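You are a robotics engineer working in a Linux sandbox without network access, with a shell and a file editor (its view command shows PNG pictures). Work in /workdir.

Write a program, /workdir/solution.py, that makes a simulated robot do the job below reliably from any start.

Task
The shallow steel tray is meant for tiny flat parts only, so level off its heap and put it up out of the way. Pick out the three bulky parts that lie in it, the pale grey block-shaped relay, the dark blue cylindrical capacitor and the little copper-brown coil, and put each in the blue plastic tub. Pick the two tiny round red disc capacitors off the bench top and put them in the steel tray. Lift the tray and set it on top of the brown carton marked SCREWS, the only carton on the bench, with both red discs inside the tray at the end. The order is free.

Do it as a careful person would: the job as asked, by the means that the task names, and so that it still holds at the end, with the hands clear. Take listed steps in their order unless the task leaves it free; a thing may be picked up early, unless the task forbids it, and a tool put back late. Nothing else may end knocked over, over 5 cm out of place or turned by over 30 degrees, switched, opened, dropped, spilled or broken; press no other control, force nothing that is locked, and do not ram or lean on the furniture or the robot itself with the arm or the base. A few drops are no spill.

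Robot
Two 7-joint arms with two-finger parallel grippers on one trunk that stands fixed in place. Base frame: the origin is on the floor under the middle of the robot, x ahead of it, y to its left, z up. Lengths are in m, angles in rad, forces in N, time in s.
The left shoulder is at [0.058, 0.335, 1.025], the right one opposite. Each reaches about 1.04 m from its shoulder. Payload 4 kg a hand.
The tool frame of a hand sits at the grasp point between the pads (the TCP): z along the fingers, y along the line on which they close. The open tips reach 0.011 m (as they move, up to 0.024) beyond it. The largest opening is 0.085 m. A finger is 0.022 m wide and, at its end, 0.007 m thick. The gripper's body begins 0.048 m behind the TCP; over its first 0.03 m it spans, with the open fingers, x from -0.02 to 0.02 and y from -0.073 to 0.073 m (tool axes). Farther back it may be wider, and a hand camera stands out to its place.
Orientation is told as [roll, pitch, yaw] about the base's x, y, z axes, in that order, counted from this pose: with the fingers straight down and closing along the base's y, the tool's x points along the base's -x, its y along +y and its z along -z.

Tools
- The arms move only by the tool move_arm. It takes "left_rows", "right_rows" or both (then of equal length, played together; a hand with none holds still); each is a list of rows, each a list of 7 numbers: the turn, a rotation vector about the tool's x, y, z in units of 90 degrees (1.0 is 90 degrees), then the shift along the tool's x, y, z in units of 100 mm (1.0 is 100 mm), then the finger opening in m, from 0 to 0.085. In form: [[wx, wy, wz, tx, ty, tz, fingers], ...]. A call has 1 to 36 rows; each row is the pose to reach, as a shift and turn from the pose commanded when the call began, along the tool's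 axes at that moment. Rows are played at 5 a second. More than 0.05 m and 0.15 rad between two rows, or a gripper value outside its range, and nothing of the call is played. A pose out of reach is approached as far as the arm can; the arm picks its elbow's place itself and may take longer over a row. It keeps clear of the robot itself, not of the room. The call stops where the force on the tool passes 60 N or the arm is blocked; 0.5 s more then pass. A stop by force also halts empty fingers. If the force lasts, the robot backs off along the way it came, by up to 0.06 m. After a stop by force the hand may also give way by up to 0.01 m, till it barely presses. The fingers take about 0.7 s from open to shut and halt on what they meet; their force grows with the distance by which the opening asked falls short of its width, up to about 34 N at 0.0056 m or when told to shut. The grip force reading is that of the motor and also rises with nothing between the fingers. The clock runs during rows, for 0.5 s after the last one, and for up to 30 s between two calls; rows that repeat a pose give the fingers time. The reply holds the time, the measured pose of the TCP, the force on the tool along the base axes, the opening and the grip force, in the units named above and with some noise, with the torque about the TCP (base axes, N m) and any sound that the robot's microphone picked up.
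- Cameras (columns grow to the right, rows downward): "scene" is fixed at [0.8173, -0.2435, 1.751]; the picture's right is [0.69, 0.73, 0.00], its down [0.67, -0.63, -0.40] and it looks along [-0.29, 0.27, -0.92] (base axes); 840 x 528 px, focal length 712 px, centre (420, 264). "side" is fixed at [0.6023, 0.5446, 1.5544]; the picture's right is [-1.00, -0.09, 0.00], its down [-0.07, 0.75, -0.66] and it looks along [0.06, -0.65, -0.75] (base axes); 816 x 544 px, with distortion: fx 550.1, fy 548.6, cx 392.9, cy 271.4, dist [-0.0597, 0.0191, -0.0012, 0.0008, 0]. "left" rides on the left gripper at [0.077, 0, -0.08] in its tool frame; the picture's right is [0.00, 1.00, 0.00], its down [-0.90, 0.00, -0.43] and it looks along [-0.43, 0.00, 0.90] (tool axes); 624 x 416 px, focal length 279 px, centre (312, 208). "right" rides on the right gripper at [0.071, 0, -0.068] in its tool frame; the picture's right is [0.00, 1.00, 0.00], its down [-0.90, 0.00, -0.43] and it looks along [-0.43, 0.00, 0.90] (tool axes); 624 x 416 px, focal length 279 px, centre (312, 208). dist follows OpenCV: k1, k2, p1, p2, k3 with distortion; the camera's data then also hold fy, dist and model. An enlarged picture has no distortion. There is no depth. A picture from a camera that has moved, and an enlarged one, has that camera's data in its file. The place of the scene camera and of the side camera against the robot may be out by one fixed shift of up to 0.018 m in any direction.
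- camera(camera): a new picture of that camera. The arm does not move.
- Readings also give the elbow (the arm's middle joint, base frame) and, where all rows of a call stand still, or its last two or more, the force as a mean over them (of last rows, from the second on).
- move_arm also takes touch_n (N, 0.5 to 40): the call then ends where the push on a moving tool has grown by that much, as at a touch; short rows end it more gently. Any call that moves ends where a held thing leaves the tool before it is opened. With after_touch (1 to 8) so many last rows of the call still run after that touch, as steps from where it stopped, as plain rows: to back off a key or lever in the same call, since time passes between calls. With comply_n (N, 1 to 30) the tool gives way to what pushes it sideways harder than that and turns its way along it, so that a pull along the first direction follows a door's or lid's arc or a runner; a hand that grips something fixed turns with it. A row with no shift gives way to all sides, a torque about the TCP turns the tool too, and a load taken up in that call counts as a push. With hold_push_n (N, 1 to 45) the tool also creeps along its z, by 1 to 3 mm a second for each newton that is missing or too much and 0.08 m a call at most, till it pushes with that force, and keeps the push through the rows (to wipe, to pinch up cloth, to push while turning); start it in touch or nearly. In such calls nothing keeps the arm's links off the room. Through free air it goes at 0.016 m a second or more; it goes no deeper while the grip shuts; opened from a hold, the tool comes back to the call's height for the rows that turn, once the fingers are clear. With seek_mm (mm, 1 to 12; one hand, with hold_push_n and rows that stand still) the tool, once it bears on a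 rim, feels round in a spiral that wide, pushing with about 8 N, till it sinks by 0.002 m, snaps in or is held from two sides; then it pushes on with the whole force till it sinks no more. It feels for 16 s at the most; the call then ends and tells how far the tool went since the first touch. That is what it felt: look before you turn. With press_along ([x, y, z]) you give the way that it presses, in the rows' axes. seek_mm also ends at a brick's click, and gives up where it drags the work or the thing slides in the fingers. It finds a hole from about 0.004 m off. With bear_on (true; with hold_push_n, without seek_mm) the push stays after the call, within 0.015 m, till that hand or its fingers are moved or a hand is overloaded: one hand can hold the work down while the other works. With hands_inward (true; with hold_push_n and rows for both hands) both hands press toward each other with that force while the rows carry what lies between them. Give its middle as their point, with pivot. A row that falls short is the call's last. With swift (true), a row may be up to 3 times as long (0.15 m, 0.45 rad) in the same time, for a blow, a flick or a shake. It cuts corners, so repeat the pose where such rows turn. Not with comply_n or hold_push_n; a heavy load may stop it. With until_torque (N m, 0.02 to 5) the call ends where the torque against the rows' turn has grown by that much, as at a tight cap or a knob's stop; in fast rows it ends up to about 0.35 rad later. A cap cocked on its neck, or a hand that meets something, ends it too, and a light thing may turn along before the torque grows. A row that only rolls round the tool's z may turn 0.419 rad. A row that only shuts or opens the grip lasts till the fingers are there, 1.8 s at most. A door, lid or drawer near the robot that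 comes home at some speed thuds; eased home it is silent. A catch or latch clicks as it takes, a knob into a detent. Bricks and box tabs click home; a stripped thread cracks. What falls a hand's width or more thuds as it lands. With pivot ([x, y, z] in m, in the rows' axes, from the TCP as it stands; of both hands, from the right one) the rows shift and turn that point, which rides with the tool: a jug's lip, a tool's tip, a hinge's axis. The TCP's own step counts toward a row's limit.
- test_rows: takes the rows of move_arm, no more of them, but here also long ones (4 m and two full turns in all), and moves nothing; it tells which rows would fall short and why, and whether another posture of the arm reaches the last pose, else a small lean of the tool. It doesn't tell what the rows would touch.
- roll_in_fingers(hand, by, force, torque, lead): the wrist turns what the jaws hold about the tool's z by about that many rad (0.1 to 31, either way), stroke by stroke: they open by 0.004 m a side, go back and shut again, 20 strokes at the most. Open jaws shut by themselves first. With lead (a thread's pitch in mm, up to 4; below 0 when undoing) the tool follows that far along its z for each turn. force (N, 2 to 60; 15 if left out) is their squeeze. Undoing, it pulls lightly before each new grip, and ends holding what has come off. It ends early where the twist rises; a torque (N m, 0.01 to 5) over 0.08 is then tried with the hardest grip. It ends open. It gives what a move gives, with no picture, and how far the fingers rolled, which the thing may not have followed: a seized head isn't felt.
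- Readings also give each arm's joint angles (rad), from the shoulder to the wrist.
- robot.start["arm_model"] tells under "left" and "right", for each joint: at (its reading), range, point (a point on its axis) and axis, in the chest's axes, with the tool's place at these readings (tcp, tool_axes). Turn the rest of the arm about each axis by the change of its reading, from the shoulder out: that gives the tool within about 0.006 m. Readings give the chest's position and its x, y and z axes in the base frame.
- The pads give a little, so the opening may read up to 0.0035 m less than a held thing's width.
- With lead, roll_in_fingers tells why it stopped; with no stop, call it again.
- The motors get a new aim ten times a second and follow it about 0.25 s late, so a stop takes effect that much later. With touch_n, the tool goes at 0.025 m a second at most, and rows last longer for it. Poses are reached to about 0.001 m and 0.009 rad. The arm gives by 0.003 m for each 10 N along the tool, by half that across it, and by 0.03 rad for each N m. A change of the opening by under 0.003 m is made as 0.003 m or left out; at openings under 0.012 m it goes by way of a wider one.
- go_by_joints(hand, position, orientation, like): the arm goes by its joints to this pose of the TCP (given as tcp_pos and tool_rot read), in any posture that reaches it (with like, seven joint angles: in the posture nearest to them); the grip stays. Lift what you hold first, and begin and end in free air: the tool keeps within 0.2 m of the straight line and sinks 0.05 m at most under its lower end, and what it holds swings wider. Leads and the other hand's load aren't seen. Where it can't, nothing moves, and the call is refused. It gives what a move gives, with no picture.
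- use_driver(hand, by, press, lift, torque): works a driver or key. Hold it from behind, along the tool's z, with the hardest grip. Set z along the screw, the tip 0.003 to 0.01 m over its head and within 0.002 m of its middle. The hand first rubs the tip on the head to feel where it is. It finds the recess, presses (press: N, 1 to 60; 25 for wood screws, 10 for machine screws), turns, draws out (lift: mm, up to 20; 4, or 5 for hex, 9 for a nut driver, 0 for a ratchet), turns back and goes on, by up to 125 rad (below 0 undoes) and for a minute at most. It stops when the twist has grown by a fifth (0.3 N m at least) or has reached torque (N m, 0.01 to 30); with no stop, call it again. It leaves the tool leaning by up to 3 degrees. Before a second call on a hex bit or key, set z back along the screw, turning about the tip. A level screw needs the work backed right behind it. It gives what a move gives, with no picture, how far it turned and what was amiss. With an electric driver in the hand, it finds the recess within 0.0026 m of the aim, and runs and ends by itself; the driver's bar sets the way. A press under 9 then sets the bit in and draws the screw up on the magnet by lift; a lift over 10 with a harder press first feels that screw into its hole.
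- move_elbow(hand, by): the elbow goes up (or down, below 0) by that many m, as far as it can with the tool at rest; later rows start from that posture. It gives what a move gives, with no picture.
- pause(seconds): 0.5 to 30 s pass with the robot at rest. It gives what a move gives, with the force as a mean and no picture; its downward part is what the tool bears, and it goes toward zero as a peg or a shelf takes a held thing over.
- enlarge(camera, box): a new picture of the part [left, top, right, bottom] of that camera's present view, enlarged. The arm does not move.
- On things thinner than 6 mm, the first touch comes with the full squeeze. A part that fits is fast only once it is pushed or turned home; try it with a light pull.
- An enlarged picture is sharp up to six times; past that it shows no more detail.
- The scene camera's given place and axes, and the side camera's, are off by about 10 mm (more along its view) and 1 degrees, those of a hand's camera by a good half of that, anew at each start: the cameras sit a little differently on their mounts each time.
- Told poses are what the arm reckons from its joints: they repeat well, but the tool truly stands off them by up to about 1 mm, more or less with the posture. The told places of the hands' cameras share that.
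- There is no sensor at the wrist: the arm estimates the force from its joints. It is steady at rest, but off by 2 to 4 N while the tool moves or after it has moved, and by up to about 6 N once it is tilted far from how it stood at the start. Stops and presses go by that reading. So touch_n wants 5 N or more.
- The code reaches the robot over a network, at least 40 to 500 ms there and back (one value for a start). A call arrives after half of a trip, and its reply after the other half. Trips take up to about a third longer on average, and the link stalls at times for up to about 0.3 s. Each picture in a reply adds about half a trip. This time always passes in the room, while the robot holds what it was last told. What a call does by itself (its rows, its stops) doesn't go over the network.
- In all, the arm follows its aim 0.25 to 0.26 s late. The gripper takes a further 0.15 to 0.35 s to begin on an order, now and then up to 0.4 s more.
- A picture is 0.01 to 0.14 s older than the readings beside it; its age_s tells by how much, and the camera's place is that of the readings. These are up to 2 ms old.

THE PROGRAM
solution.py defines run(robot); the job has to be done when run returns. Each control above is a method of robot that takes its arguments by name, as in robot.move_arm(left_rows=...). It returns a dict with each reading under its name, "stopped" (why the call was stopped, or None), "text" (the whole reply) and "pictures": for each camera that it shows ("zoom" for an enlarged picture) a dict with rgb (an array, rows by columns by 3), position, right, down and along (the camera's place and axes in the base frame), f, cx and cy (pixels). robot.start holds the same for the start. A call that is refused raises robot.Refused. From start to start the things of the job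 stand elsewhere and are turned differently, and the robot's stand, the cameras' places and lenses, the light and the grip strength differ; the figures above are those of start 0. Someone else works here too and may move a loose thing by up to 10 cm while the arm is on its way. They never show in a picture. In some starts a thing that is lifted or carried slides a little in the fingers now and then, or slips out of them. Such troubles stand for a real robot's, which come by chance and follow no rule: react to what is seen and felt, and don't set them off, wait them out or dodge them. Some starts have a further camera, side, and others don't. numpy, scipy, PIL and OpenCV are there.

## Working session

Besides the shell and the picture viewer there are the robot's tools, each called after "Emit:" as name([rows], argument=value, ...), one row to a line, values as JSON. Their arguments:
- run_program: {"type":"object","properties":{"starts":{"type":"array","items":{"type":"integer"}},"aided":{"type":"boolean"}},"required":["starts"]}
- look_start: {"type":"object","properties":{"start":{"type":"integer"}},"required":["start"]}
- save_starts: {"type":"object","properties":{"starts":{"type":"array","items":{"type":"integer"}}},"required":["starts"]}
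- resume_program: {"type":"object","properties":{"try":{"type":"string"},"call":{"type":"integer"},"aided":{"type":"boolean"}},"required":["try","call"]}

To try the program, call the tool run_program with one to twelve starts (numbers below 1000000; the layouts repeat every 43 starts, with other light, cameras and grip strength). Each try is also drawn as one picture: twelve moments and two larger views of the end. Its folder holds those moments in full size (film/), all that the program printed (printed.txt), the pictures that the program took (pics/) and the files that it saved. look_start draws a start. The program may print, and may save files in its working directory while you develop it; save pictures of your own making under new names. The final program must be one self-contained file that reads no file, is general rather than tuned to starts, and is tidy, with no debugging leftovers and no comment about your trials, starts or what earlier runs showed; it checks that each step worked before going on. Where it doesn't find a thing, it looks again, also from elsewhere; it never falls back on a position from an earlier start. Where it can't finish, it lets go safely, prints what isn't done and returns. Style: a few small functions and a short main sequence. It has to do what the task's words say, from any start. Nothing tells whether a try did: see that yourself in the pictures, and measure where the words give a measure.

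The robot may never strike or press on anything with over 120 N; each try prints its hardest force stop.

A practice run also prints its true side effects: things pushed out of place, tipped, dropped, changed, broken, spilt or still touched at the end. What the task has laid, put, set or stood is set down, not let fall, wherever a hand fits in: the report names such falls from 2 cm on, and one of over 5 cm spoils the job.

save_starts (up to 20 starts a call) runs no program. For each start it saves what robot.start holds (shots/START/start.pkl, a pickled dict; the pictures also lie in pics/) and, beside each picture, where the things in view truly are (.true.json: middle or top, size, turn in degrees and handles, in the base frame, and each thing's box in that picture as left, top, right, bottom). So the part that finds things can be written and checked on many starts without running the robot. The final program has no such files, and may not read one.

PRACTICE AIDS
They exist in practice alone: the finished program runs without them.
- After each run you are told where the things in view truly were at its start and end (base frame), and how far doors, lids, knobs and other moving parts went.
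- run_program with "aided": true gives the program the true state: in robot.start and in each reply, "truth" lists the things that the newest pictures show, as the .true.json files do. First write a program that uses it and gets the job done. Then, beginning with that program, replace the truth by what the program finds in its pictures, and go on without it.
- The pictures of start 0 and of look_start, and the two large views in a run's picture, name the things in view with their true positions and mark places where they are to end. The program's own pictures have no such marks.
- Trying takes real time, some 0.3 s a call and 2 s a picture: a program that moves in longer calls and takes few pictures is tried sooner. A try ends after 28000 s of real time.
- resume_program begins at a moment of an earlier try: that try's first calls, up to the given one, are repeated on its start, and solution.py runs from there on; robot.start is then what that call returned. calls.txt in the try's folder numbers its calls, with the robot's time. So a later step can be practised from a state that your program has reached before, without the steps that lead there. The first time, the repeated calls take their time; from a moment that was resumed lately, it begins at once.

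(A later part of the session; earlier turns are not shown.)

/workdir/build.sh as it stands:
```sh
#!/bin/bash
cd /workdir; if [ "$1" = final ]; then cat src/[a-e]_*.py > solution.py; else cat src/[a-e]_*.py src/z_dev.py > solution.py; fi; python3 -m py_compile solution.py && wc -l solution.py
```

Emit:
run_program(starts=[1035,1078,1121,1001], aided=true)

```text
start 1035: the program ran to its end; ended at 480 s after 278 calls; force stops 0; side effects: none; picture: runs/058_start1035/film.png
truly, at the start (base frame, m): relay middle [0.72, -0.01, 0.775], turned 180.0 degrees; blue parts tub middle [0.708, -0.122, 0.78], turned -176.0 degrees; capacitor middle [0.642, -0.006, 0.771], turned -90.0 degrees; choke coil middle [0.684, -0.012, 0.77], turned 180.0 degrees; disc capacitor middle [0.67, 0.409, 0.763], turned -139.0 degrees; parts tray middle [0.68, -0.01, 0.77], turned 175.0 degrees; disc capacitor middle [0.714, 0.32, 0.762], turned -70.0 degrees; spares box middle [0.701, -0.262, 0.805], turned -87.0 degrees; iron rest middle [0.565, 0.12, 0.782], turned -92.0 degrees; far socket switch middle [0.523, 0.345, 0.798], turned to -10.0 degrees (shut -10.0, open 10.0); black plug adapter middle [0.514, 0.401, 0.812], turned -120.0 degrees; heat sink middle [0.574, 0.284, 0.775], turned -130.0 degrees; middle socket switch middle [0.546, 0.383, 0.798], turned to -10.0 degrees (shut -10.0, open 10.0); extension board middle [0.529, 0.392, 0.778], turned -120.0 degrees; orange iron plug middle [0.54, 0.434, 0.808], turned -120.0 degrees; AV line tester middle [0.68, 0.15, 0.777], turned -176.0 degrees
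truly, at the end (base frame, m): relay middle [0.734, -0.119, 0.775], turned -115.0 degrees; blue parts tub middle [0.709, -0.122, 0.78], turned -176.0 degrees; capacitor middle [0.697, -0.122, 0.771], turned -33.0 degrees; choke coil middle [0.678, -0.131, 0.77], turned 134.0 degrees; disc capacitor middle [0.702, -0.273, 0.856], turned 121.0 degrees; parts tray middle [0.703, -0.262, 0.86], turned -177.0 degrees; disc capacitor middle [0.699, -0.257, 0.856], turned -134.0 degrees; spares box middle [0.701, -0.262, 0.805], turned -87.0 degrees; black plug adapter middle [0.514, 0.401, 0.812], turned -120.0 degrees; orange iron plug middle [0.54, 0.434, 0.808], turned -120.0 degrees; near socket switch middle [0.567, 0.419, 0.798], turned to -10.0 degrees (shut -10.0, open 10.0); middle socket switch middle [0.546, 0.383, 0.798], turned to -10.0 degrees (shut -10.0, open 10.0); far socket switch middle [0.523, 0.345, 0.798], turned to -10.0 degrees (shut -10.0, open 10.0); extension board middle [0.529, 0.392, 0.778], turned -120.0 degrees; soldering iron middle [0.571, 0.349, 0.773], turned -123.0 degrees; silver capacitor middle [0.629, 0.388, 0.767], turned -150.0 degrees
truly, parts that move: far socket switch turns from -10 (shut) to 10 (open) degrees: -10 at the start, -10 to -10 on the way, -10 at the end; middle socket switch turns from -10 (shut) to 10 (open) degrees: -10 at the start, -10 to -10 on the way, -10 at the end; near socket switch turns from -10 (shut) to 10 (open) degrees: -10 at the start, -10 to -10 on the way, -10 at the end; sprung battery contact slides from 0 (shut) to 4 (open) mm: -0 at the start, -0 to -0 on the way, -0 at the end; black test button slides from 0 (shut) to 1 (open) mm: -0 at the start, -0 to -0 on the way, -0 at the end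; tester switch turns from -10 (shut) to 10 (open) degrees: -10 at the start, -10 to -10 on the way, -10 at the end; mains switch turns from -10 (shut) to 10 (open) degrees: 10 at the start, 10 to 10 on the way, 10 at the end; red slider slides from 0 (shut) to 12 (open) mm: -0 at the start, -0 to -0 on the way, 0 at the end
All done.

start 1078: the program ran to its end; ended at 393 s after 250 calls; force stops 0; side effects: none; picture: runs/058_start1078/film.png
truly, at the start (base frame, m): relay middle [0.72, -0.01, 0.775], turned 180.0 degrees; blue parts tub middle [0.708, -0.122, 0.78], turned -176.0 degrees; capacitor middle [0.642, -0.006, 0.771], turned -90.0 degrees; choke coil middle [0.684, -0.012, 0.77], turned 180.0 degrees; disc capacitor middle [0.67, 0.409, 0.763], turned -139.0 degrees; parts tray middle [0.68, -0.01, 0.77], turned 175.0 degrees; disc capacitor middle [0.714, 0.32, 0.762], turned -70.0 degrees; spares box middle [0.701, -0.262, 0.805], turned -87.0 degrees; far socket switch middle [0.523, 0.345, 0.798], turned to -10.0 degrees (shut -10.0, open 10.0); black plug adapter middle [0.514, 0.401, 0.812], turned -120.0 degrees; middle socket switch middle [0.546, 0.383, 0.798], turned to -10.0 degrees (shut -10.0, open 10.0); orange iron plug middle [0.54, 0.434, 0.808], turned -120.0 degrees; heat sink middle [0.574, 0.284, 0.775], turned -130.0 degrees; extension board middle [0.529, 0.392, 0.778], turned -120.0 degrees; iron rest middle [0.565, 0.12, 0.782], turned -92.0 degrees; near socket switch middle [0.567, 0.419, 0.798], turned to -10.0 degrees (shut -10.0, open 10.0)
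truly, at the end (base frame, m): relay middle [0.732, -0.112, 0.775], turned -105.0 degrees; blue parts tub middle [0.709, -0.122, 0.78], turned -176.0 degrees; capacitor middle [0.695, -0.127, 0.771], turned -95.0 degrees; choke coil middle [0.675, -0.129, 0.77], turned -178.0 degrees; disc capacitor middle [0.733, -0.262, 0.856], turned 173.0 degrees; parts tray middle [0.703, -0.262, 0.86], turned -177.0 degrees; disc capacitor middle [0.705, -0.262, 0.856], turned -23.0 degrees; spares box middle [0.701, -0.262, 0.805], turned -87.0 degrees; black plug adapter middle [0.514, 0.401, 0.812], turned -120.0 degrees; orange iron plug middle [0.54, 0.434, 0.808], turned -120.0 degrees; near socket switch middle [0.567, 0.419, 0.798], turned to -10.0 degrees (shut -10.0, open 10.0); middle socket switch middle [0.546, 0.383, 0.798], turned to -10.0 degrees (shut -10.0, open 10.0); far socket switch middle [0.523, 0.345, 0.798], turned to -10.0 degrees (shut -10.0, open 10.0); extension board middle [0.529, 0.392, 0.778], turned -120.0 degrees; soldering iron middle [0.571, 0.349, 0.773], turned -123.0 degrees; silver capacitor middle [0.629, 0.388, 0.767], turned -150.0 degrees
truly, parts that move: far socket switch turns from -10 (shut) to 10 (open) degrees: -10 at the start, -10 to -10 on the way, -10 at the end; middle socket switch turns from -10 (shut) to 10 (open) degrees: -10 at the start, -10 to -10 on the way, -10 at the end; near socket switch turns from -10 (shut) to 10 (open) degrees: -10 at the start, -10 to -10 on the way, -10 at the end; sprung battery contact slides from 0 (shut) to 4 (open) mm: -0 at the start, -0 to -0 on the way, -0 at the end; black test button slides from 0 (shut) to 1 (open) mm: -0 at the start, -0 to -0 on the way, -0 at the end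; tester switch turns from -10 (shut) to 10 (open) degrees: -10 at the start, -10 to -10 on the way, -10 at the end; mains switch turns from -10 (shut) to 10 (open) degrees: 10 at the start, 10 to 10 on the way, 10 at the end; red slider slides from 0 (shut) to 12 (open) mm: -0 at the start, -0 to -0 on the way, -0 at the end
All done.

start 1121: the program ran to its end; ended at 386 s after 250 calls; force stops 0; side effects: none; picture: runs/058_start1121/film.png
truly, at the start (base frame, m): relay middle [0.72, -0.01, 0.775], turned 180.0 degrees; blue parts tub middle [0.708, -0.122, 0.78], turned -176.0 degrees; capacitor middle [0.642, -0.006, 0.771], turned -90.0 degrees; choke coil middle [0.684, -0.012, 0.77], turned 180.0 degrees; disc capacitor middle [0.67, 0.409, 0.763], turned -139.0 degrees; parts tray middle [0.68, -0.01, 0.77], turned 175.0 degrees; disc capacitor middle [0.714, 0.32, 0.762], turned -70.0 degrees; spares box middle [0.701, -0.262, 0.805], turned -87.0 degrees; far socket switch middle [0.523, 0.345, 0.798], turned to -10.0 degrees (shut -10.0, open 10.0); black plug adapter middle [0.514, 0.401, 0.812], turned -120.0 degrees; middle socket switch middle [0.546, 0.383, 0.798], turned to -10.0 degrees (shut -10.0, open 10.0); heat sink middle [0.574, 0.284, 0.775], turned -130.0 degrees; orange iron plug middle [0.54, 0.434, 0.808], turned -120.0 degrees; extension board middle [0.529, 0.392, 0.778], turned -120.0 degrees; near socket switch middle [0.567, 0.419, 0.798], turned to -10.0 degrees (shut -10.0, open 10.0); iron rest middle [0.565, 0.12, 0.782], turned -92.0 degrees
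truly, at the end (base frame, m): relay middle [0.73, -0.115, 0.775], turned -105.0 degrees; blue parts tub middle [0.707, -0.124, 0.78], turned -176.0 degrees; capacitor middle [0.7, -0.128, 0.771], turned -66.0 degrees; choke coil middle [0.681, -0.131, 0.77], turned 144.0 degrees; disc capacitor middle [0.668, -0.269, 0.856], turned -2.0 degrees; parts tray middle [0.699, -0.263, 0.86], turned -177.0 degrees; disc capacitor middle [0.703, -0.265, 0.856], turned -19.0 degrees; spares box middle [0.701, -0.262, 0.805], turned -87.0 degrees; black plug adapter middle [0.514, 0.401, 0.812], turned -120.0 degrees; orange iron plug middle [0.54, 0.434, 0.808], turned -120.0 degrees; near socket switch middle [0.567, 0.419, 0.798], turned to -10.0 degrees (shut -10.0, open 10.0); middle socket switch middle [0.546, 0.383, 0.798], turned to -10.0 degrees (shut -10.0, open 10.0); far socket switch middle [0.523, 0.345, 0.798], turned to -10.0 degrees (shut -10.0, open 10.0); extension board middle [0.529, 0.392, 0.778], turned -120.0 degrees; soldering iron middle [0.571, 0.349, 0.773], turned -123.0 degrees; silver capacitor middle [0.629, 0.388, 0.767], turned -150.0 degrees
truly, parts that move: far socket switch turns from -10 (shut) to 10 (open) degrees: -10 at the start, -10 to -10 on the way, -10 at the end; middle socket switch turns from -10 (shut) to 10 (open) degrees: -10 at the start, -10 to -10 on the way, -10 at the end; near socket switch turns from -10 (shut) to 10 (open) degrees: -10 at the start, -10 to -10 on the way, -10 at the end; sprung battery contact slides from 0 (shut) to 4 (open) mm: -0 at the start, -0 to -0 on the way, -0 at the end; black test button slides from 0 (shut) to 1 (open) mm: -0 at the start, -0 to -0 on the way, -0 at the end; tester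 switch turns from -10 (shut) to 10 (open) degrees: -10 at the start, -10 to -10 on the way, -10 at the end; mains switch turns from -10 (shut) to 10 (open) degrees: 10 at the start, 10 to 10 on the way, 10 at the end; red slider slides from 0 (shut) to 12 (open) mm: -0 at the start, -0 to -0 on the way, -0 at the end
All done.

start 1001: the program ran to its end; ended at 468 s after 258 calls; force stops 0; side effects: none; picture: runs/058_start1001/film.png
truly, at the start (base frame, m): relay middle [0.72, -0.01, 0.775], turned 180.0 degrees; blue parts tub middle [0.797, -0.188, 0.78], turned 133.0 degrees; capacitor middle [0.642, -0.006, 0.771], turned -90.0 degrees; choke coil middle [0.684, -0.012, 0.77], turned 180.0 degrees; disc capacitor middle [0.671, 0.087, 0.762], turned -21.0 degrees; parts tray middle [0.68, -0.01, 0.77], turned 175.0 degrees; disc capacitor middle [0.802, 0.368, 0.762], turned -145.0 degrees; spares box middle [0.601, -0.189, 0.805], turned -173.0 degrees; far socket switch middle [0.523, 0.345, 0.798], turned to -10.0 degrees (shut -10.0, open 10.0); black plug adapter middle [0.514, 0.401, 0.812], turned -120.0 degrees; iron rest middle [0.565, 0.12, 0.782], turned -92.0 degrees; heat sink middle [0.574, 0.284, 0.775], turned -130.0 degrees; middle socket switch middle [0.546, 0.383, 0.798], turned to -10.0 degrees (shut -10.0, open 10.0); orange iron plug middle [0.54, 0.434, 0.808], turned -120.0 degrees; extension board middle [0.529, 0.392, 0.778], turned -120.0 degrees; near socket switch middle [0.567, 0.419, 0.798], turned to -10.0 degrees (shut -10.0, open 10.0)
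truly, at the end (base frame, m): relay middle [0.825, -0.205, 0.775], turned -156.0 degrees; blue parts tub middle [0.799, -0.188, 0.78], turned 133.0 degrees; capacitor middle [0.795, -0.184, 0.771], turned 159.0 degrees; choke coil middle [0.775, -0.163, 0.77], turned 143.0 degrees; disc capacitor middle [0.576, -0.199, 0.856], turned -4.0 degrees; parts tray middle [0.601, -0.19, 0.86], turned -163.0 degrees; disc capacitor middle [0.599, -0.194, 0.856], turned -101.0 degrees; spares box middle [0.601, -0.189, 0.805], turned -173.0 degrees; black plug adapter middle [0.514, 0.401, 0.812], turned -120.0 degrees; orange iron plug middle [0.54, 0.434, 0.808], turned -120.0 degrees; near socket switch middle [0.567, 0.419, 0.798], turned to -10.0 degrees (shut -10.0, open 10.0); middle socket switch middle [0.546, 0.383, 0.798], turned to -10.0 degrees (shut -10.0, open 10.0); far socket switch middle [0.523, 0.345, 0.798], turned to -10.0 degrees (shut -10.0, open 10.0); extension board middle [0.529, 0.392, 0.778], turned -120.0 degrees; soldering iron middle [0.571, 0.349, 0.773], turned -123.0 degrees; silver capacitor middle [0.629, 0.388, 0.767], turned -150.0 degrees
truly, parts that move: far socket switch turns from -10 (shut) to 10 (open) degrees: -10 at the start, -10 to -10 on the way, -10 at the end; middle socket switch turns from -10 (shut) to 10 (open) degrees: -10 at the start, -10 to -10 on the way, -10 at the end; near socket switch turns from -10 (shut) to 10 (open) degrees: -10 at the start, -10 to -10 on the way, -10 at the end; sprung battery contact slides from 0 (shut) to 4 (open) mm: -0 at the start, -0 to -0 on the way, -0 at the end; black test button slides from 0 (shut) to 1 (open) mm: -0 at the start, -0 to -0 on the way, -0 at the end; tester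 switch turns from -10 (shut) to 10 (open) degrees: -10 at the start, -10 to -10 on the way, -10 at the end; mains switch turns from -10 (shut) to 10 (open) degrees: 10 at the start, 10 to 10 on the way, 10 at the end; red slider slides from 0 (shut) to 12 (open) mm: -0 at the start, -0 to -0 on the way, -0 at the end
All done.
```

```bash
cd /workdir && for k in 1035 1078 1121 1001; do echo "== $k"; awk '/deliver capacitor/{f=1} f' runs/058_start$k/dev.txt | grep -E 'lead_heading|plan_pick disc|touch_down|set_fingers 0.00[1-9]|LOST|pick disc|!! ' | sed -E 's/ cpu .*//; s/ all .*//' | cut -c1-150 | head -22; done; ./build.sh final; cp solution.py final_v4.py
```

```text
== 1035
[158 276s] lead_heading disc 1.33 @(0.712 0.324 0.760 294) err(-0.9 0.5 4)
[158 276s] plan_pick disc cost 0.26 (0.713 0.320 0.786) h-56 l30 r-0 w0.0090+0.0065 spot (0.007, 0) drag 0.0
[164 288s] touch_down 0.6 mm F[1.4, 0.6, 1.7]
[166 292s] set_fingers 0.0055 -> 0.0080 f4
[167 294s] pick disc HELD 0.0080
[171 306s] touch_down -0.5 mm F[2.0, -1.2, 1.4]
[200 344s] lead_heading disc 1.17 @(0.673 0.412 0.760 222) err(-0.5 -0.1 1)
[200 344s] plan_pick disc cost 3.53 (0.678 0.407 0.784) h-40 l0 r-0 w0.0000+0.0000 spot (0, 0) drag 0.025
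[205 355s] touch_down 4.2 mm F[-0.2, -1.1, 0.8]
[207 359s] pick disc FAILED
[215 369s] lead_heading disc 1.25 @(0.692 0.397 0.760 228) err(-0.7 1.1 6)
[215 369s] plan_pick disc cost 0.25 (0.686 0.389 0.786) h48 l30 r-0 w0.0090+0.0065 spot (0.007, 0) drag 0.0
[221 380s] touch_down 0.2 mm F[-0.4, -2.3, -0.3]
[223 384s] set_fingers 0.0055 -> 0.0076 f4
[224 386s] pick disc HELD 0.0076
[229 402s] touch_down -0.2 mm F[1.6, -1.2, 2.4]
[253 440s] touch_down -0.5 mm F[0.3, -1.2, 1.0]
[260 457s] touch_down -0.2 mm F[-0.8, 1.5, 1.3]
== 1078
[140 225s] lead_heading disc 1.37 @(0.713 0.323 0.759 292) err(0.4 -0.3 2)
[140 225s] plan_pick disc cost 0.30 (0.714 0.319 0.786) h-58 l30 r-0 w0.0090+0.0065 spot (0.007, 0) drag 0.0
[146 237s] touch_down 1.1 mm F[-0.2, -0.3, -0.8]
[148 240s] set_fingers 0.0055 -> 0.0072 f28
[149 242s] pick disc HELD 0.0072
[153 253s] touch_down -0.0 mm F[-1.5, 0.9, 1.1]
[188 293s] lead_heading disc 1.21 @(0.674 0.411 0.759 222) err(0.7 -0.6 1)
[188 293s] plan_pick disc cost 3.92 (0.666 0.407 0.786) h7 l30 r-0 w0.0090+0.0110 spot (0.006, 0) drag 0.0
[194 302s] touch_down 1.3 mm F[-2.1, 0.9, 0.8]
[196 306s] set_fingers 0.0055 -> 0.0080 f11
[197 308s] pick disc HELD 0.0080
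[201 320s] touch_down -0.2 mm F[0.1, -0.9, 0.8]
[225 355s] touch_down 0.9 mm F[-0.7, 0.6, 0.1]
[232 370s] touch_down -1.1 mm F[-2.6, 1.8, 5.0]
== 1121
[140 221s] lead_heading disc 1.33 @(0.712 0.323 0.760 294) err(-0.6 -0.8 4)
[140 221s] plan_pick disc cost 0.34 (0.714 0.319 0.787) h-66 l30 r0 w0.0090+0.0065 spot (0.007, 0) drag 0.0
[146 232s] touch_down -0.0 mm F[-1.8, -1.4, 0.9]
[148 235s] set_fingers 0.0055 -> 0.0071 f5
[149 237s] pick disc HELD 0.0071
[153 248s] touch_down 2.1 mm F[-1.6, -1.8, 3.3]
[188 286s] lead_heading disc 1.19 @(0.672 0.410 0.760 224) err(-0.5 -1.1 3)
[188 286s] plan_pick disc cost 3.35 (0.668 0.408 0.787) h-111 l30 r0 w0.0090+0.0110 spot (0.008, 0) drag 0.0
[194 299s] touch_down -0.2 mm F[0.3, -3.0, 0.9]
[196 302s] set_fingers 0.0055 -> 0.0080 f20
[197 304s] pick disc HELD 0.0080
[201 317s] touch_down -0.5 mm F[0.6, 0.3, -0.6]
[225 351s] touch_down 1.9 mm F[0.7, -1.1, 1.0]
[232 365s] touch_down 10.1 mm F[0.0, -0.3, 1.3]
== 1001
[141 261s] lead_heading disc 1.36 @(0.806 0.370 0.763 218) err(0.5 -0.5 3)
[141 261s] plan_pick disc cost 0.28 (0.798 0.364 0.789) h38 l30 r-0 w0.0090+0.0065 spot (0.007, 0) drag 0.0
[147 273s] touch_down -1.5 mm F[-0.6, -0.9, 2.1]
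[149 277s] set_fingers 0.0055 -> 0.0081 f5
[150 279s] pick disc HELD 0.0073
      !! 151 ['stopped in row 15 (left hand): the held thing left the tool; the commanded pose is now the measured one']
      !! LOST disc 151 (0.718 0.172 0.853) h4 l26 r-0 0.0057
[165 301s] lead_heading disc 1.35 @(0.719 0.206 0.763 338) err(1.0 -0.8 4)
[165 301s] plan_pick disc cost 1.72 (0.724 0.208 0.788) h73 l15 r-0 w0.0165+0.0075 spot (0.004, 0) drag 0.0
[171 315s] touch_down -1.9 mm F[0.0, 0.9, 0.5]
[174 321s] pick disc HELD 0.0169
[179 336s] touch_down -1.5 mm F[0.6, -0.3, 0.8]
[196 359s] lead_heading disc 1.33 @(0.667 0.088 0.763 340) err(-0.0 -0.4 1)
[196 359s] plan_pick disc cost 0.10 (0.671 0.087 0.789) h-20 l30 r-0 w0.0090+0.0065 spot (0.007, 0) drag 0.0
[202 371s] touch_down -1.5 mm F[0.7, -0.3, 0.7]
[204 375s] set_fingers 0.0055 -> 0.0075 f6
[205 377s] pick disc HELD 0.0075
[209 386s] touch_down -1.6 mm F[0.9, -0.3, 0.9]
[233 426s] touch_down -0.0 mm F[0.3, 0.1, 1.4]
[240 442s] touch_down 0.0 mm F[0.2, -1.2, -1.5]
1064 solution.py
```

Emit:
run_program(starts=[1036,1037,1038,1039,1040,1041,1042,1043,1044,1045,1046,1047])

```text
start 1036: the program ran to its end; ended at 435 s after 233 calls; force stops 0; side effects: none; picture: runs/059_start1036/film.png
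truly, at the start (base frame, m): relay middle [0.72, -0.06, 0.775], turned 180.0 degrees; blue parts tub middle [0.595, -0.291, 0.78], turned 4.0 degrees; capacitor middle [0.642, -0.056, 0.771], turned -90.0 degrees; choke coil middle [0.684, -0.062, 0.77], turned 180.0 degrees; disc capacitor middle [0.827, 0.256, 0.762], turned -12.0 degrees; parts tray middle [0.68, -0.06, 0.77], turned 175.0 degrees; disc capacitor middle [0.673, 0.357, 0.762], turned -100.0 degrees; spares box middle [0.819, -0.279, 0.805], turned -126.0 degrees; far socket switch middle [0.523, 0.295, 0.798], turned to -10.0 degrees (shut -10.0, open 10.0); iron rest middle [0.565, 0.07, 0.782], turned -92.0 degrees; black plug adapter middle [0.514, 0.351, 0.812], turned -120.0 degrees; heat sink middle [0.574, 0.234, 0.775], turned -130.0 degrees; middle socket switch middle [0.545, 0.333, 0.798], turned to -10.0 degrees (shut -10.0, open 10.0); extension board middle [0.529, 0.342, 0.778], turned -120.0 degrees; orange iron plug middle [0.54, 0.384, 0.808], turned -120.0 degrees; near socket switch middle [0.567, 0.369, 0.798], turned to -10.0 degrees (shut -10.0, open 10.0)
truly, at the end (base frame, m): relay middle [0.621, -0.282, 0.775], turned -107.0 degrees; blue parts tub middle [0.595, -0.291, 0.78], turned 4.0 degrees; capacitor middle [0.586, -0.3, 0.771], turned -172.0 degrees; choke coil middle [0.557, -0.29, 0.77], turned -175.0 degrees; disc capacitor middle [0.793, -0.282, 0.856], turned -25.0 degrees; parts tray middle [0.819, -0.279, 0.86], turned -176.0 degrees; disc capacitor middle [0.822, -0.283, 0.856], turned -24.0 degrees; spares box middle [0.819, -0.279, 0.805], turned -126.0 degrees; orange iron plug middle [0.54, 0.384, 0.808], turned -120.0 degrees; black plug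 adapter middle [0.514, 0.351, 0.812], turned -120.0 degrees; near socket switch middle [0.567, 0.369, 0.798], turned to -10.0 degrees (shut -10.0, open 10.0); middle socket switch middle [0.545, 0.333, 0.798], turned to -10.0 degrees (shut -10.0, open 10.0); extension board middle [0.529, 0.342, 0.778], turned -120.0 degrees; far socket switch middle [0.523, 0.295, 0.798], turned to -10.0 degrees (shut -10.0, open 10.0); soldering iron middle [0.571, 0.299, 0.773], turned -123.0 degrees; insulated spade terminal middle [0.629, 0.361, 0.763], turned -110.0 degrees
truly, parts that move: far socket switch turns from -10 (shut) to 10 (open) degrees: -10 at the start, -10 to -10 on the way, -10 at the end; middle socket switch turns from -10 (shut) to 10 (open) degrees: -10 at the start, -10 to -10 on the way, -10 at the end; near socket switch turns from -10 (shut) to 10 (open) degrees: -10 at the start, -10 to -10 on the way, -10 at the end; sprung battery contact slides from 0 (shut) to 4 (open) mm: -0 at the start, -0 to -0 on the way, -0 at the end; black test button slides from 0 (shut) to 1 (open) mm: -0 at the start, -0 to -0 on the way, -0 at the end; tester switch turns from -10 (shut) to 10 (open) degrees: -10 at the start, -10 to -10 on the way, -10 at the end; mains switch turns from -10 (shut) to 10 (open) degrees: 10 at the start, 10 to 10 on the way, 10 at the end; red slider slides from 0 (shut) to 12 (open) mm: -0 at the start, -0 to -0 on the way, -0 at the end
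All done.

start 1037: the program ran to its end; ended at 407 s after 229 calls; force stops 0; side effects: none; picture: runs/059_start1037/film.png
truly, at the start (base frame, m): relay middle [0.72, -0.01, 0.775], turned 180.0 degrees; blue parts tub middle [0.575, -0.207, 0.78], turned 18.0 degrees; capacitor middle [0.642, -0.006, 0.771], turned -90.0 degrees; choke coil middle [0.684, -0.012, 0.77], turned 180.0 degrees; disc capacitor middle [0.75, 0.089, 0.762], turned 45.0 degrees; parts tray middle [0.68, -0.01, 0.77], turned 175.0 degrees; disc capacitor middle [0.801, 0.384, 0.762], turned -93.0 degrees; spares box middle [0.821, -0.225, 0.805], turned 128.0 degrees; iron rest middle [0.565, 0.12, 0.782], turned -92.0 degrees; far socket switch middle [0.523, 0.345, 0.798], turned to -10.0 degrees (shut -10.0, open 10.0); black plug adapter middle [0.514, 0.401, 0.812], turned -120.0 degrees; heat sink middle [0.574, 0.284, 0.775], turned -130.0 degrees; middle socket switch middle [0.546, 0.383, 0.798], turned to -10.0 degrees (shut -10.0, open 10.0); extension board middle [0.529, 0.392, 0.778], turned -120.0 degrees; orange iron plug middle [0.54, 0.434, 0.808], turned -120.0 degrees; AV line tester middle [0.68, 0.15, 0.777], turned -176.0 degrees
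truly, at the end (base frame, m): relay middle [0.598, -0.206, 0.775], turned 127.0 degrees; blue parts tub middle [0.575, -0.207, 0.78], turned 18.0 degrees; capacitor middle [0.551, -0.205, 0.771], turned -43.0 degrees; choke coil middle [0.54, -0.22, 0.77], turned -162.0 degrees; disc capacitor middle [0.797, -0.23, 0.856], turned -8.0 degrees; parts tray middle [0.823, -0.225, 0.86], turned -172.0 degrees; disc capacitor middle [0.827, -0.221, 0.856], turned -25.0 degrees; spares box middle [0.821, -0.225, 0.805], turned 128.0 degrees; black plug adapter middle [0.514, 0.401, 0.812], turned -120.0 degrees; orange iron plug middle [0.54, 0.434, 0.808], turned -120.0 degrees; near socket switch middle [0.567, 0.419, 0.798], turned to -10.0 degrees (shut -10.0, open 10.0); middle socket switch middle [0.546, 0.383, 0.798], turned to -10.0 degrees (shut -10.0, open 10.0); far socket switch middle [0.523, 0.345, 0.798], turned to -10.0 degrees (shut -10.0, open 10.0); extension board middle [0.529, 0.392, 0.778], turned -120.0 degrees; soldering iron middle [0.571, 0.349, 0.773], turned -123.0 degrees; silver capacitor middle [0.629, 0.388, 0.767], turned -150.0 degrees
truly, parts that move: far socket switch turns from -10 (shut) to 10 (open) degrees: -10 at the start, -10 to -10 on the way, -10 at the end; middle socket switch turns from -10 (shut) to 10 (open) degrees: -10 at the start, -10 to -10 on the way, -10 at the end; near socket switch turns from -10 (shut) to 10 (open) degrees: -10 at the start, -10 to -10 on the way, -10 at the end; sprung battery contact slides from 0 (shut) to 4 (open) mm: -0 at the start, -0 to -0 on the way, -0 at the end; black test button slides from 0 (shut) to 1 (open) mm: -0 at the start, -0 to -0 on the way, -0 at the end; tester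 switch turns from -10 (shut) to 10 (open) degrees: -10 at the start, -10 to -10 on the way, -10 at the end; mains switch turns from -10 (shut) to 10 (open) degrees: 10 at the start, 10 to 10 on the way, 10 at the end; red slider slides from 0 (shut) to 12 (open) mm: -0 at the start, -0 to -0 on the way, -0 at the end
All done.

start 1038: the program ran to its end; ended at 364 s after 233 calls; force stops 0; side effects: none; picture: runs/059_start1038/film.png
truly, at the start (base frame, m): relay middle [0.72, 0.04, 0.775], turned 180.0 degrees; blue parts tub middle [0.66, -0.068, 0.78], turned 2.0 degrees; capacitor middle [0.642, 0.044, 0.771], turned -90.0 degrees; choke coil middle [0.684, 0.038, 0.77], turned 180.0 degrees; disc capacitor middle [0.724, 0.123, 0.762], turned 112.0 degrees; parts tray middle [0.68, 0.04, 0.77], turned 175.0 degrees; disc capacitor middle [0.69, 0.415, 0.762], turned -127.0 degrees; spares box middle [0.724, -0.241, 0.805], turned -76.0 degrees; iron rest middle [0.565, 0.17, 0.782], turned -92.0 degrees; far socket switch middle [0.523, 0.395, 0.798], turned to -10.0 degrees (shut -10.0, open 10.0); black plug adapter middle [0.514, 0.451, 0.812], turned -120.0 degrees; heat sink middle [0.574, 0.334, 0.775], turned -130.0 degrees; mains switch middle [0.478, -0.234, 0.637], turned to 10.0 degrees (shut -10.0, open 10.0); middle socket switch middle [0.546, 0.433, 0.798], turned to -10.0 degrees (shut -10.0, open 10.0); AV line tester middle [0.68, 0.2, 0.777], turned -176.0 degrees; extension board middle [0.529, 0.442, 0.778], turned -120.0 degrees
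truly, at the end (base frame, m): relay middle [0.684, -0.059, 0.775], turned -98.0 degrees; blue parts tub middle [0.66, -0.068, 0.78], turned 2.0 degrees; capacitor middle [0.644, -0.073, 0.771], turned -116.0 degrees; choke coil middle [0.624, -0.068, 0.77], turned -167.0 degrees; disc capacitor middle [0.705, -0.264, 0.856], turned 158.0 degrees; parts tray middle [0.727, -0.241, 0.86], turned -176.0 degrees; disc capacitor middle [0.693, -0.24, 0.856], turned 169.0 degrees; spares box middle [0.724, -0.241, 0.805], turned -76.0 degrees; black plug adapter middle [0.514, 0.451, 0.812], turned -120.0 degrees; orange iron plug middle [0.54, 0.484, 0.808], turned -120.0 degrees; middle socket switch middle [0.546, 0.433, 0.798], turned to -10.0 degrees (shut -10.0, open 10.0); far socket switch middle [0.523, 0.395, 0.798], turned to -10.0 degrees (shut -10.0, open 10.0); near socket switch middle [0.567, 0.469, 0.798], turned to -10.0 degrees (shut -10.0, open 10.0); extension board middle [0.529, 0.442, 0.778], turned -120.0 degrees; soldering iron middle [0.571, 0.399, 0.773], turned -123.0 degrees; silver capacitor middle [0.629, 0.438, 0.767], turned -150.0 degrees
truly, parts that move: far socket switch turns from -10 (shut) to 10 (open) degrees: -10 at the start, -10 to -10 on the way, -10 at the end; mains switch turns from -10 (shut) to 10 (open) degrees: 10 at the start, 10 to 10 on the way, 10 at the end; middle socket switch turns from -10 (shut) to 10 (open) degrees: -10 at the start, -10 to -10 on the way, -10 at the end; near socket switch turns from -10 (shut) to 10 (open) degrees: -10 at the start, -10 to -10 on the way, -10 at the end; sprung battery contact slides from 0 (shut) to 4 (open) mm: -0 at the start, -0 to -0 on the way, -0 at the end; tester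 switch turns from -10 (shut) to 10 (open) degrees: -10 at the start, -10 to -10 on the way, -10 at the end; black test button slides from 0 (shut) to 1 (open) mm: -0 at the start, -0 to -0 on the way, -0 at the end; red slider slides from 0 (shut) to 12 (open) mm: -0 at the start, -0 to -0 on the way, -0 at the end
All done.

start 1039: the program ran to its end; ended at 428 s after 234 calls; force stops 0; side effects: none; picture: runs/059_start1039/film.png
truly, at the start (base frame, m): relay middle [0.72, -0.01, 0.775], turned -180.0 degrees; blue parts tub middle [0.789, -0.252, 0.78], turned -8.0 degrees; capacitor middle [0.642, -0.006, 0.771], turned -90.0 degrees; choke coil middle [0.684, -0.012, 0.77], turned -180.0 degrees; disc capacitor middle [0.807, 0.239, 0.762], turned -168.0 degrees; parts tray middle [0.68, -0.01, 0.77], turned 175.0 degrees; disc capacitor middle [0.806, 0.335, 0.762], turned -99.0 degrees; spares box middle [0.59, -0.234, 0.805], turned 84.0 degrees; iron rest middle [0.565, 0.12, 0.782], turned -92.0 degrees; far socket switch middle [0.523, 0.345, 0.798], turned to -10.0 degrees (shut -10.0, open 10.0); heat sink middle [0.574, 0.284, 0.775], turned -130.0 degrees; black plug adapter middle [0.514, 0.401, 0.812], turned -120.0 degrees; middle socket switch middle [0.545, 0.383, 0.798], turned to -10.0 degrees (shut -10.0, open 10.0); AV line tester middle [0.68, 0.15, 0.777], turned -176.0 degrees; tester switch middle [0.715, 0.162, 0.795], turned to -10.0 degrees (shut -10.0, open 10.0); extension board middle [0.528, 0.393, 0.778], turned -120.0 degrees
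truly, at the end (base frame, m): relay middle [0.823, -0.251, 0.775], turned -112.0 degrees; blue parts tub middle [0.79, -0.252, 0.78], turned -8.0 degrees; capacitor middle [0.788, -0.254, 0.771], turned 171.0 degrees; choke coil middle [0.754, -0.247, 0.77], turned -178.0 degrees; disc capacitor middle [0.562, -0.242, 0.856], turned 168.0 degrees; parts tray middle [0.594, -0.234, 0.86], turned -166.0 degrees; disc capacitor middle [0.589, -0.235, 0.856], turned 178.0 degrees; spares box middle [0.59, -0.234, 0.805], turned 84.0 degrees; black plug adapter middle [0.514, 0.401, 0.812], turned -120.0 degrees; orange iron plug middle [0.54, 0.434, 0.808], turned -120.0 degrees; near socket switch middle [0.566, 0.419, 0.798], turned to -10.0 degrees (shut -10.0, open 10.0); middle socket switch middle [0.545, 0.383, 0.798], turned to -10.0 degrees (shut -10.0, open 10.0); far socket switch middle [0.523, 0.345, 0.798], turned to -10.0 degrees (shut -10.0, open 10.0); extension board middle [0.528, 0.393, 0.778], turned -120.0 degrees; soldering iron middle [0.571, 0.35, 0.773], turned -123.0 degrees; silver capacitor middle [0.629, 0.389, 0.767], turned -150.0 degrees
truly, parts that move: far socket switch turns from -10 (shut) to 10 (open) degrees: -10 at the start, -10 to -10 on the way, -10 at the end; middle socket switch turns from -10 (shut) to 10 (open) degrees: -10 at the start, -10 to -10 on the way, -10 at the end; tester switch turns from -10 (shut) to 10 (open) degrees: -10 at the start, -10 to -10 on the way, -10 at the end; near socket switch turns from -10 (shut) to 10 (open) degrees: -10 at the start, -10 to -10 on the way, -10 at the end; sprung battery contact slides from 0 (shut) to 4 (open) mm: -0 at the start, -0 to -0 on the way, -0 at the end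; black test button slides from 0 (shut) to 1 (open) mm: -0 at the start, -0 to -0 on the way, -0 at the end; mains switch turns from -10 (shut) to 10 (open) degrees: 10 at the start, 10 to 10 on the way, 10 at the end; red slider slides from 0 (shut) to 12 (open) mm: -0 at the start, -0 to -0 on the way, -0 at the end
All done.

start 1040: the program ran to its end; ended at 493 s after 239 calls; force stops 0; side effects: none; picture: runs/059_start1040/film.png
truly, at the start (base frame, m): relay middle [0.72, -0.06, 0.775], turned 180.0 degrees; blue parts tub middle [0.761, -0.257, 0.78], turned 62.0 degrees; capacitor middle [0.642, -0.056, 0.771], turned -90.0 degrees; choke coil middle [0.684, -0.062, 0.77], turned 180.0 degrees; disc capacitor middle [0.672, 0.041, 0.762], turned -149.0 degrees; parts tray middle [0.68, -0.06, 0.77], turned 175.0 degrees; disc capacitor middle [0.781, 0.333, 0.762], turned 100.0 degrees; spares box middle [0.58, -0.338, 0.805], turned -9.0 degrees; far socket switch middle [0.523, 0.295, 0.798], turned to -10.0 degrees (shut -10.0, open 10.0); black plug adapter middle [0.514, 0.351, 0.812], turned -120.0 degrees; middle socket switch middle [0.545, 0.333, 0.798], turned to -10.0 degrees (shut -10.0, open 10.0); heat sink middle [0.574, 0.234, 0.775], turned -130.0 degrees; orange iron plug middle [0.54, 0.384, 0.808], turned -120.0 degrees; iron rest middle [0.565, 0.07, 0.782], turned -92.0 degrees; extension board middle [0.529, 0.342, 0.778], turned -120.0 degrees; near socket switch middle [0.567, 0.369, 0.798], turned to -10.0 degrees (shut -10.0, open 10.0)
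truly, at the end (base frame, m): relay middle [0.773, -0.232, 0.775], turned 161.0 degrees; blue parts tub middle [0.761, -0.257, 0.78], turned 62.0 degrees; capacitor middle [0.757, -0.261, 0.771], turned -117.0 degrees; choke coil middle [0.742, -0.288, 0.77], turned -126.0 degrees; disc capacitor middle [0.626, -0.328, 0.856], turned 19.0 degrees; parts tray middle [0.579, -0.338, 0.86], turned -178.0 degrees; disc capacitor middle [0.552, -0.318, 0.856], turned 151.0 degrees; spares box middle [0.58, -0.338, 0.805], turned -9.0 degrees; orange iron plug middle [0.54, 0.384, 0.808], turned -120.0 degrees; black plug adapter middle [0.514, 0.351, 0.812], turned -120.0 degrees; near socket switch middle [0.567, 0.369, 0.798], turned to -10.0 degrees (shut -10.0, open 10.0); middle socket switch middle [0.545, 0.333, 0.798], turned to -10.0 degrees (shut -10.0, open 10.0); extension board middle [0.529, 0.342, 0.778], turned -120.0 degrees; far socket switch middle [0.523, 0.295, 0.798], turned to -10.0 degrees (shut -10.0, open 10.0); soldering iron middle [0.571, 0.299, 0.773], turned -123.0 degrees; insulated spade terminal middle [0.629, 0.361, 0.763], turned -110.0 degrees
truly, parts that move: far socket switch turns from -10 (shut) to 10 (open) degrees: -10 at the start, -10 to -10 on the way, -10 at the end; middle socket switch turns from -10 (shut) to 10 (open) degrees: -10 at the start, -10 to -10 on the way, -10 at the end; near socket switch turns from -10 (shut) to 10 (open) degrees: -10 at the start, -10 to -10 on the way, -10 at the end; sprung battery contact slides from 0 (shut) to 4 (open) mm: -0 at the start, -0 to -0 on the way, -0 at the end; black test button slides from 0 (shut) to 1 (open) mm: -0 at the start, -0 to -0 on the way, -0 at the end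; tester switch turns from -10 (shut) to 10 (open) degrees: -10 at the start, -10 to -10 on the way, -10 at the end; mains switch turns from -10 (shut) to 10 (open) degrees: 10 at the start, 10 to 10 on the way, 10 at the end; red slider slides from 0 (shut) to 12 (open) mm: -0 at the start, -0 to -0 on the way, -0 at the end
All done.

start 1041: the program ran to its end; ended at 470 s after 269 calls; force stops 0; side effects: none; picture: runs/059_start1041/film.png
truly, at the start (base frame, m): relay middle [0.72, -0.06, 0.775], turned 180.0 degrees; blue parts tub middle [0.6, -0.175, 0.78], turned 180.0 degrees; capacitor middle [0.642, -0.056, 0.771], turned -90.0 degrees; choke coil middle [0.684, -0.062, 0.77], turned 180.0 degrees; disc capacitor middle [0.719, 0.037, 0.762], turned -152.0 degrees; parts tray middle [0.68, -0.06, 0.77], turned 175.0 degrees; disc capacitor middle [0.795, 0.33, 0.762], turned 173.0 degrees; spares box middle [0.808, -0.298, 0.805], turned 95.0 degrees; far socket switch middle [0.523, 0.295, 0.798], turned to -10.0 degrees (shut -10.0, open 10.0); black plug adapter middle [0.514, 0.351, 0.812], turned -120.0 degrees; iron rest middle [0.565, 0.07, 0.782], turned -92.0 degrees; heat sink middle [0.574, 0.234, 0.775], turned -130.0 degrees; middle socket switch middle [0.545, 0.333, 0.798], turned to -10.0 degrees (shut -10.0, open 10.0); orange iron plug middle [0.54, 0.384, 0.808], turned -120.0 degrees; extension board middle [0.529, 0.342, 0.778], turned -120.0 degrees; near socket switch middle [0.567, 0.369, 0.798], turned to -10.0 degrees (shut -10.0, open 10.0)
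truly, at the end (base frame, m): relay middle [0.629, -0.169, 0.775], turned -105.0 degrees; blue parts tub middle [0.6, -0.175, 0.78], turned 180.0 degrees; capacitor middle [0.595, -0.172, 0.771], turned 180.0 degrees; choke coil middle [0.563, -0.175, 0.77], turned -180.0 degrees; disc capacitor middle [0.837, -0.293, 0.856], turned 152.0 degrees; parts tray middle [0.812, -0.299, 0.86], turned -175.0 degrees; disc capacitor middle [0.808, -0.297, 0.856], turned 154.0 degrees; spares box middle [0.808, -0.298, 0.805], turned 95.0 degrees; orange iron plug middle [0.54, 0.384, 0.808], turned -120.0 degrees; black plug adapter middle [0.514, 0.351, 0.812], turned -120.0 degrees; near socket switch middle [0.567, 0.369, 0.798], turned to -10.0 degrees (shut -10.0, open 10.0); middle socket switch middle [0.545, 0.333, 0.798], turned to -10.0 degrees (shut -10.0, open 10.0); extension board middle [0.529, 0.342, 0.778], turned -120.0 degrees; far socket switch middle [0.523, 0.295, 0.798], turned to -10.0 degrees (shut -10.0, open 10.0); soldering iron middle [0.571, 0.299, 0.773], turned -123.0 degrees; insulated spade terminal middle [0.629, 0.361, 0.763], turned -110.0 degrees
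truly, parts that move: far socket switch turns from -10 (shut) to 10 (open) degrees: -10 at the start, -10 to -10 on the way, -10 at the end; middle socket switch turns from -10 (shut) to 10 (open) degrees: -10 at the start, -10 to -10 on the way, -10 at the end; near socket switch turns from -10 (shut) to 10 (open) degrees: -10 at the start, -10 to -10 on the way, -10 at the end; sprung battery contact slides from 0 (shut) to 4 (open) mm: -0 at the start, -0 to -0 on the way, -0 at the end; black test button slides from 0 (shut) to 1 (open) mm: -0 at the start, -0 to -0 on the way, -0 at the end; tester switch turns from -10 (shut) to 10 (open) degrees: -10 at the start, -10 to -10 on the way, -10 at the end; mains switch turns from -10 (shut) to 10 (open) degrees: 10 at the start, 10 to 10 on the way, 10 at the end; red slider slides from 0 (shut) to 12 (open) mm: -0 at the start, -0 to -0 on the way, -0 at the end
All done.

start 1042: the program ran to its end; ended at 401 s after 252 calls; force stops 0; side effects: none; picture: runs/059_start1042/film.png
truly, at the start (base frame, m): relay middle [0.72, -0.01, 0.775], turned -180.0 degrees; blue parts tub middle [0.781, -0.15, 0.78], turned 123.0 degrees; capacitor middle [0.642, -0.006, 0.771], turned -90.0 degrees; choke coil middle [0.684, -0.012, 0.77], turned -180.0 degrees; disc capacitor middle [0.837, 0.324, 0.762], turned -102.0 degrees; parts tray middle [0.68, -0.01, 0.77], turned 175.0 degrees; disc capacitor middle [0.74, 0.293, 0.762], turned -147.0 degrees; spares box middle [0.594, -0.201, 0.805], turned -16.0 degrees; far socket switch middle [0.523, 0.345, 0.798], turned to -10.0 degrees (shut -10.0, open 10.0); black plug adapter middle [0.514, 0.401, 0.812], turned -120.0 degrees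; iron rest middle [0.565, 0.12, 0.782], turned -92.0 degrees; middle socket switch middle [0.545, 0.383, 0.798], turned to -10.0 degrees (shut -10.0, open 10.0); mains switch middle [0.478, -0.284, 0.637], turned to 10.0 degrees (shut -10.0, open 10.0); heat sink middle [0.574, 0.284, 0.775], turned -130.0 degrees; orange iron plug middle [0.54, 0.434, 0.808], turned -120.0 degrees; extension board middle [0.528, 0.393, 0.778], turned -120.0 degrees
truly, at the end (base frame, m): relay middle [0.806, -0.17, 0.775], turned -167.0 degrees; blue parts tub middle [0.783, -0.15, 0.78], turned 123.0 degrees; capacitor middle [0.779, -0.146, 0.771], turned 133.0 degrees; choke coil middle [0.767, -0.119, 0.77], turned 144.0 degrees; disc capacitor middle [0.594, -0.201, 0.856], turned -179.0 degrees; parts tray middle [0.597, -0.201, 0.86], turned -166.0 degrees; disc capacitor middle [0.56, -0.21, 0.856], turned 173.0 degrees; spares box middle [0.594, -0.201, 0.805], turned -16.0 degrees; black plug adapter middle [0.514, 0.401, 0.812], turned -120.0 degrees; orange iron plug middle [0.54, 0.434, 0.808], turned -120.0 degrees; near socket switch middle [0.566, 0.419, 0.798], turned to -10.0 degrees (shut -10.0, open 10.0); middle socket switch middle [0.545, 0.383, 0.798], turned to -10.0 degrees (shut -10.0, open 10.0); far socket switch middle [0.523, 0.345, 0.798], turned to -10.0 degrees (shut -10.0, open 10.0); extension board middle [0.528, 0.393, 0.778], turned -120.0 degrees; soldering iron middle [0.571, 0.35, 0.773], turned -123.0 degrees; silver capacitor middle [0.629, 0.389, 0.767], turned -150.0 degrees
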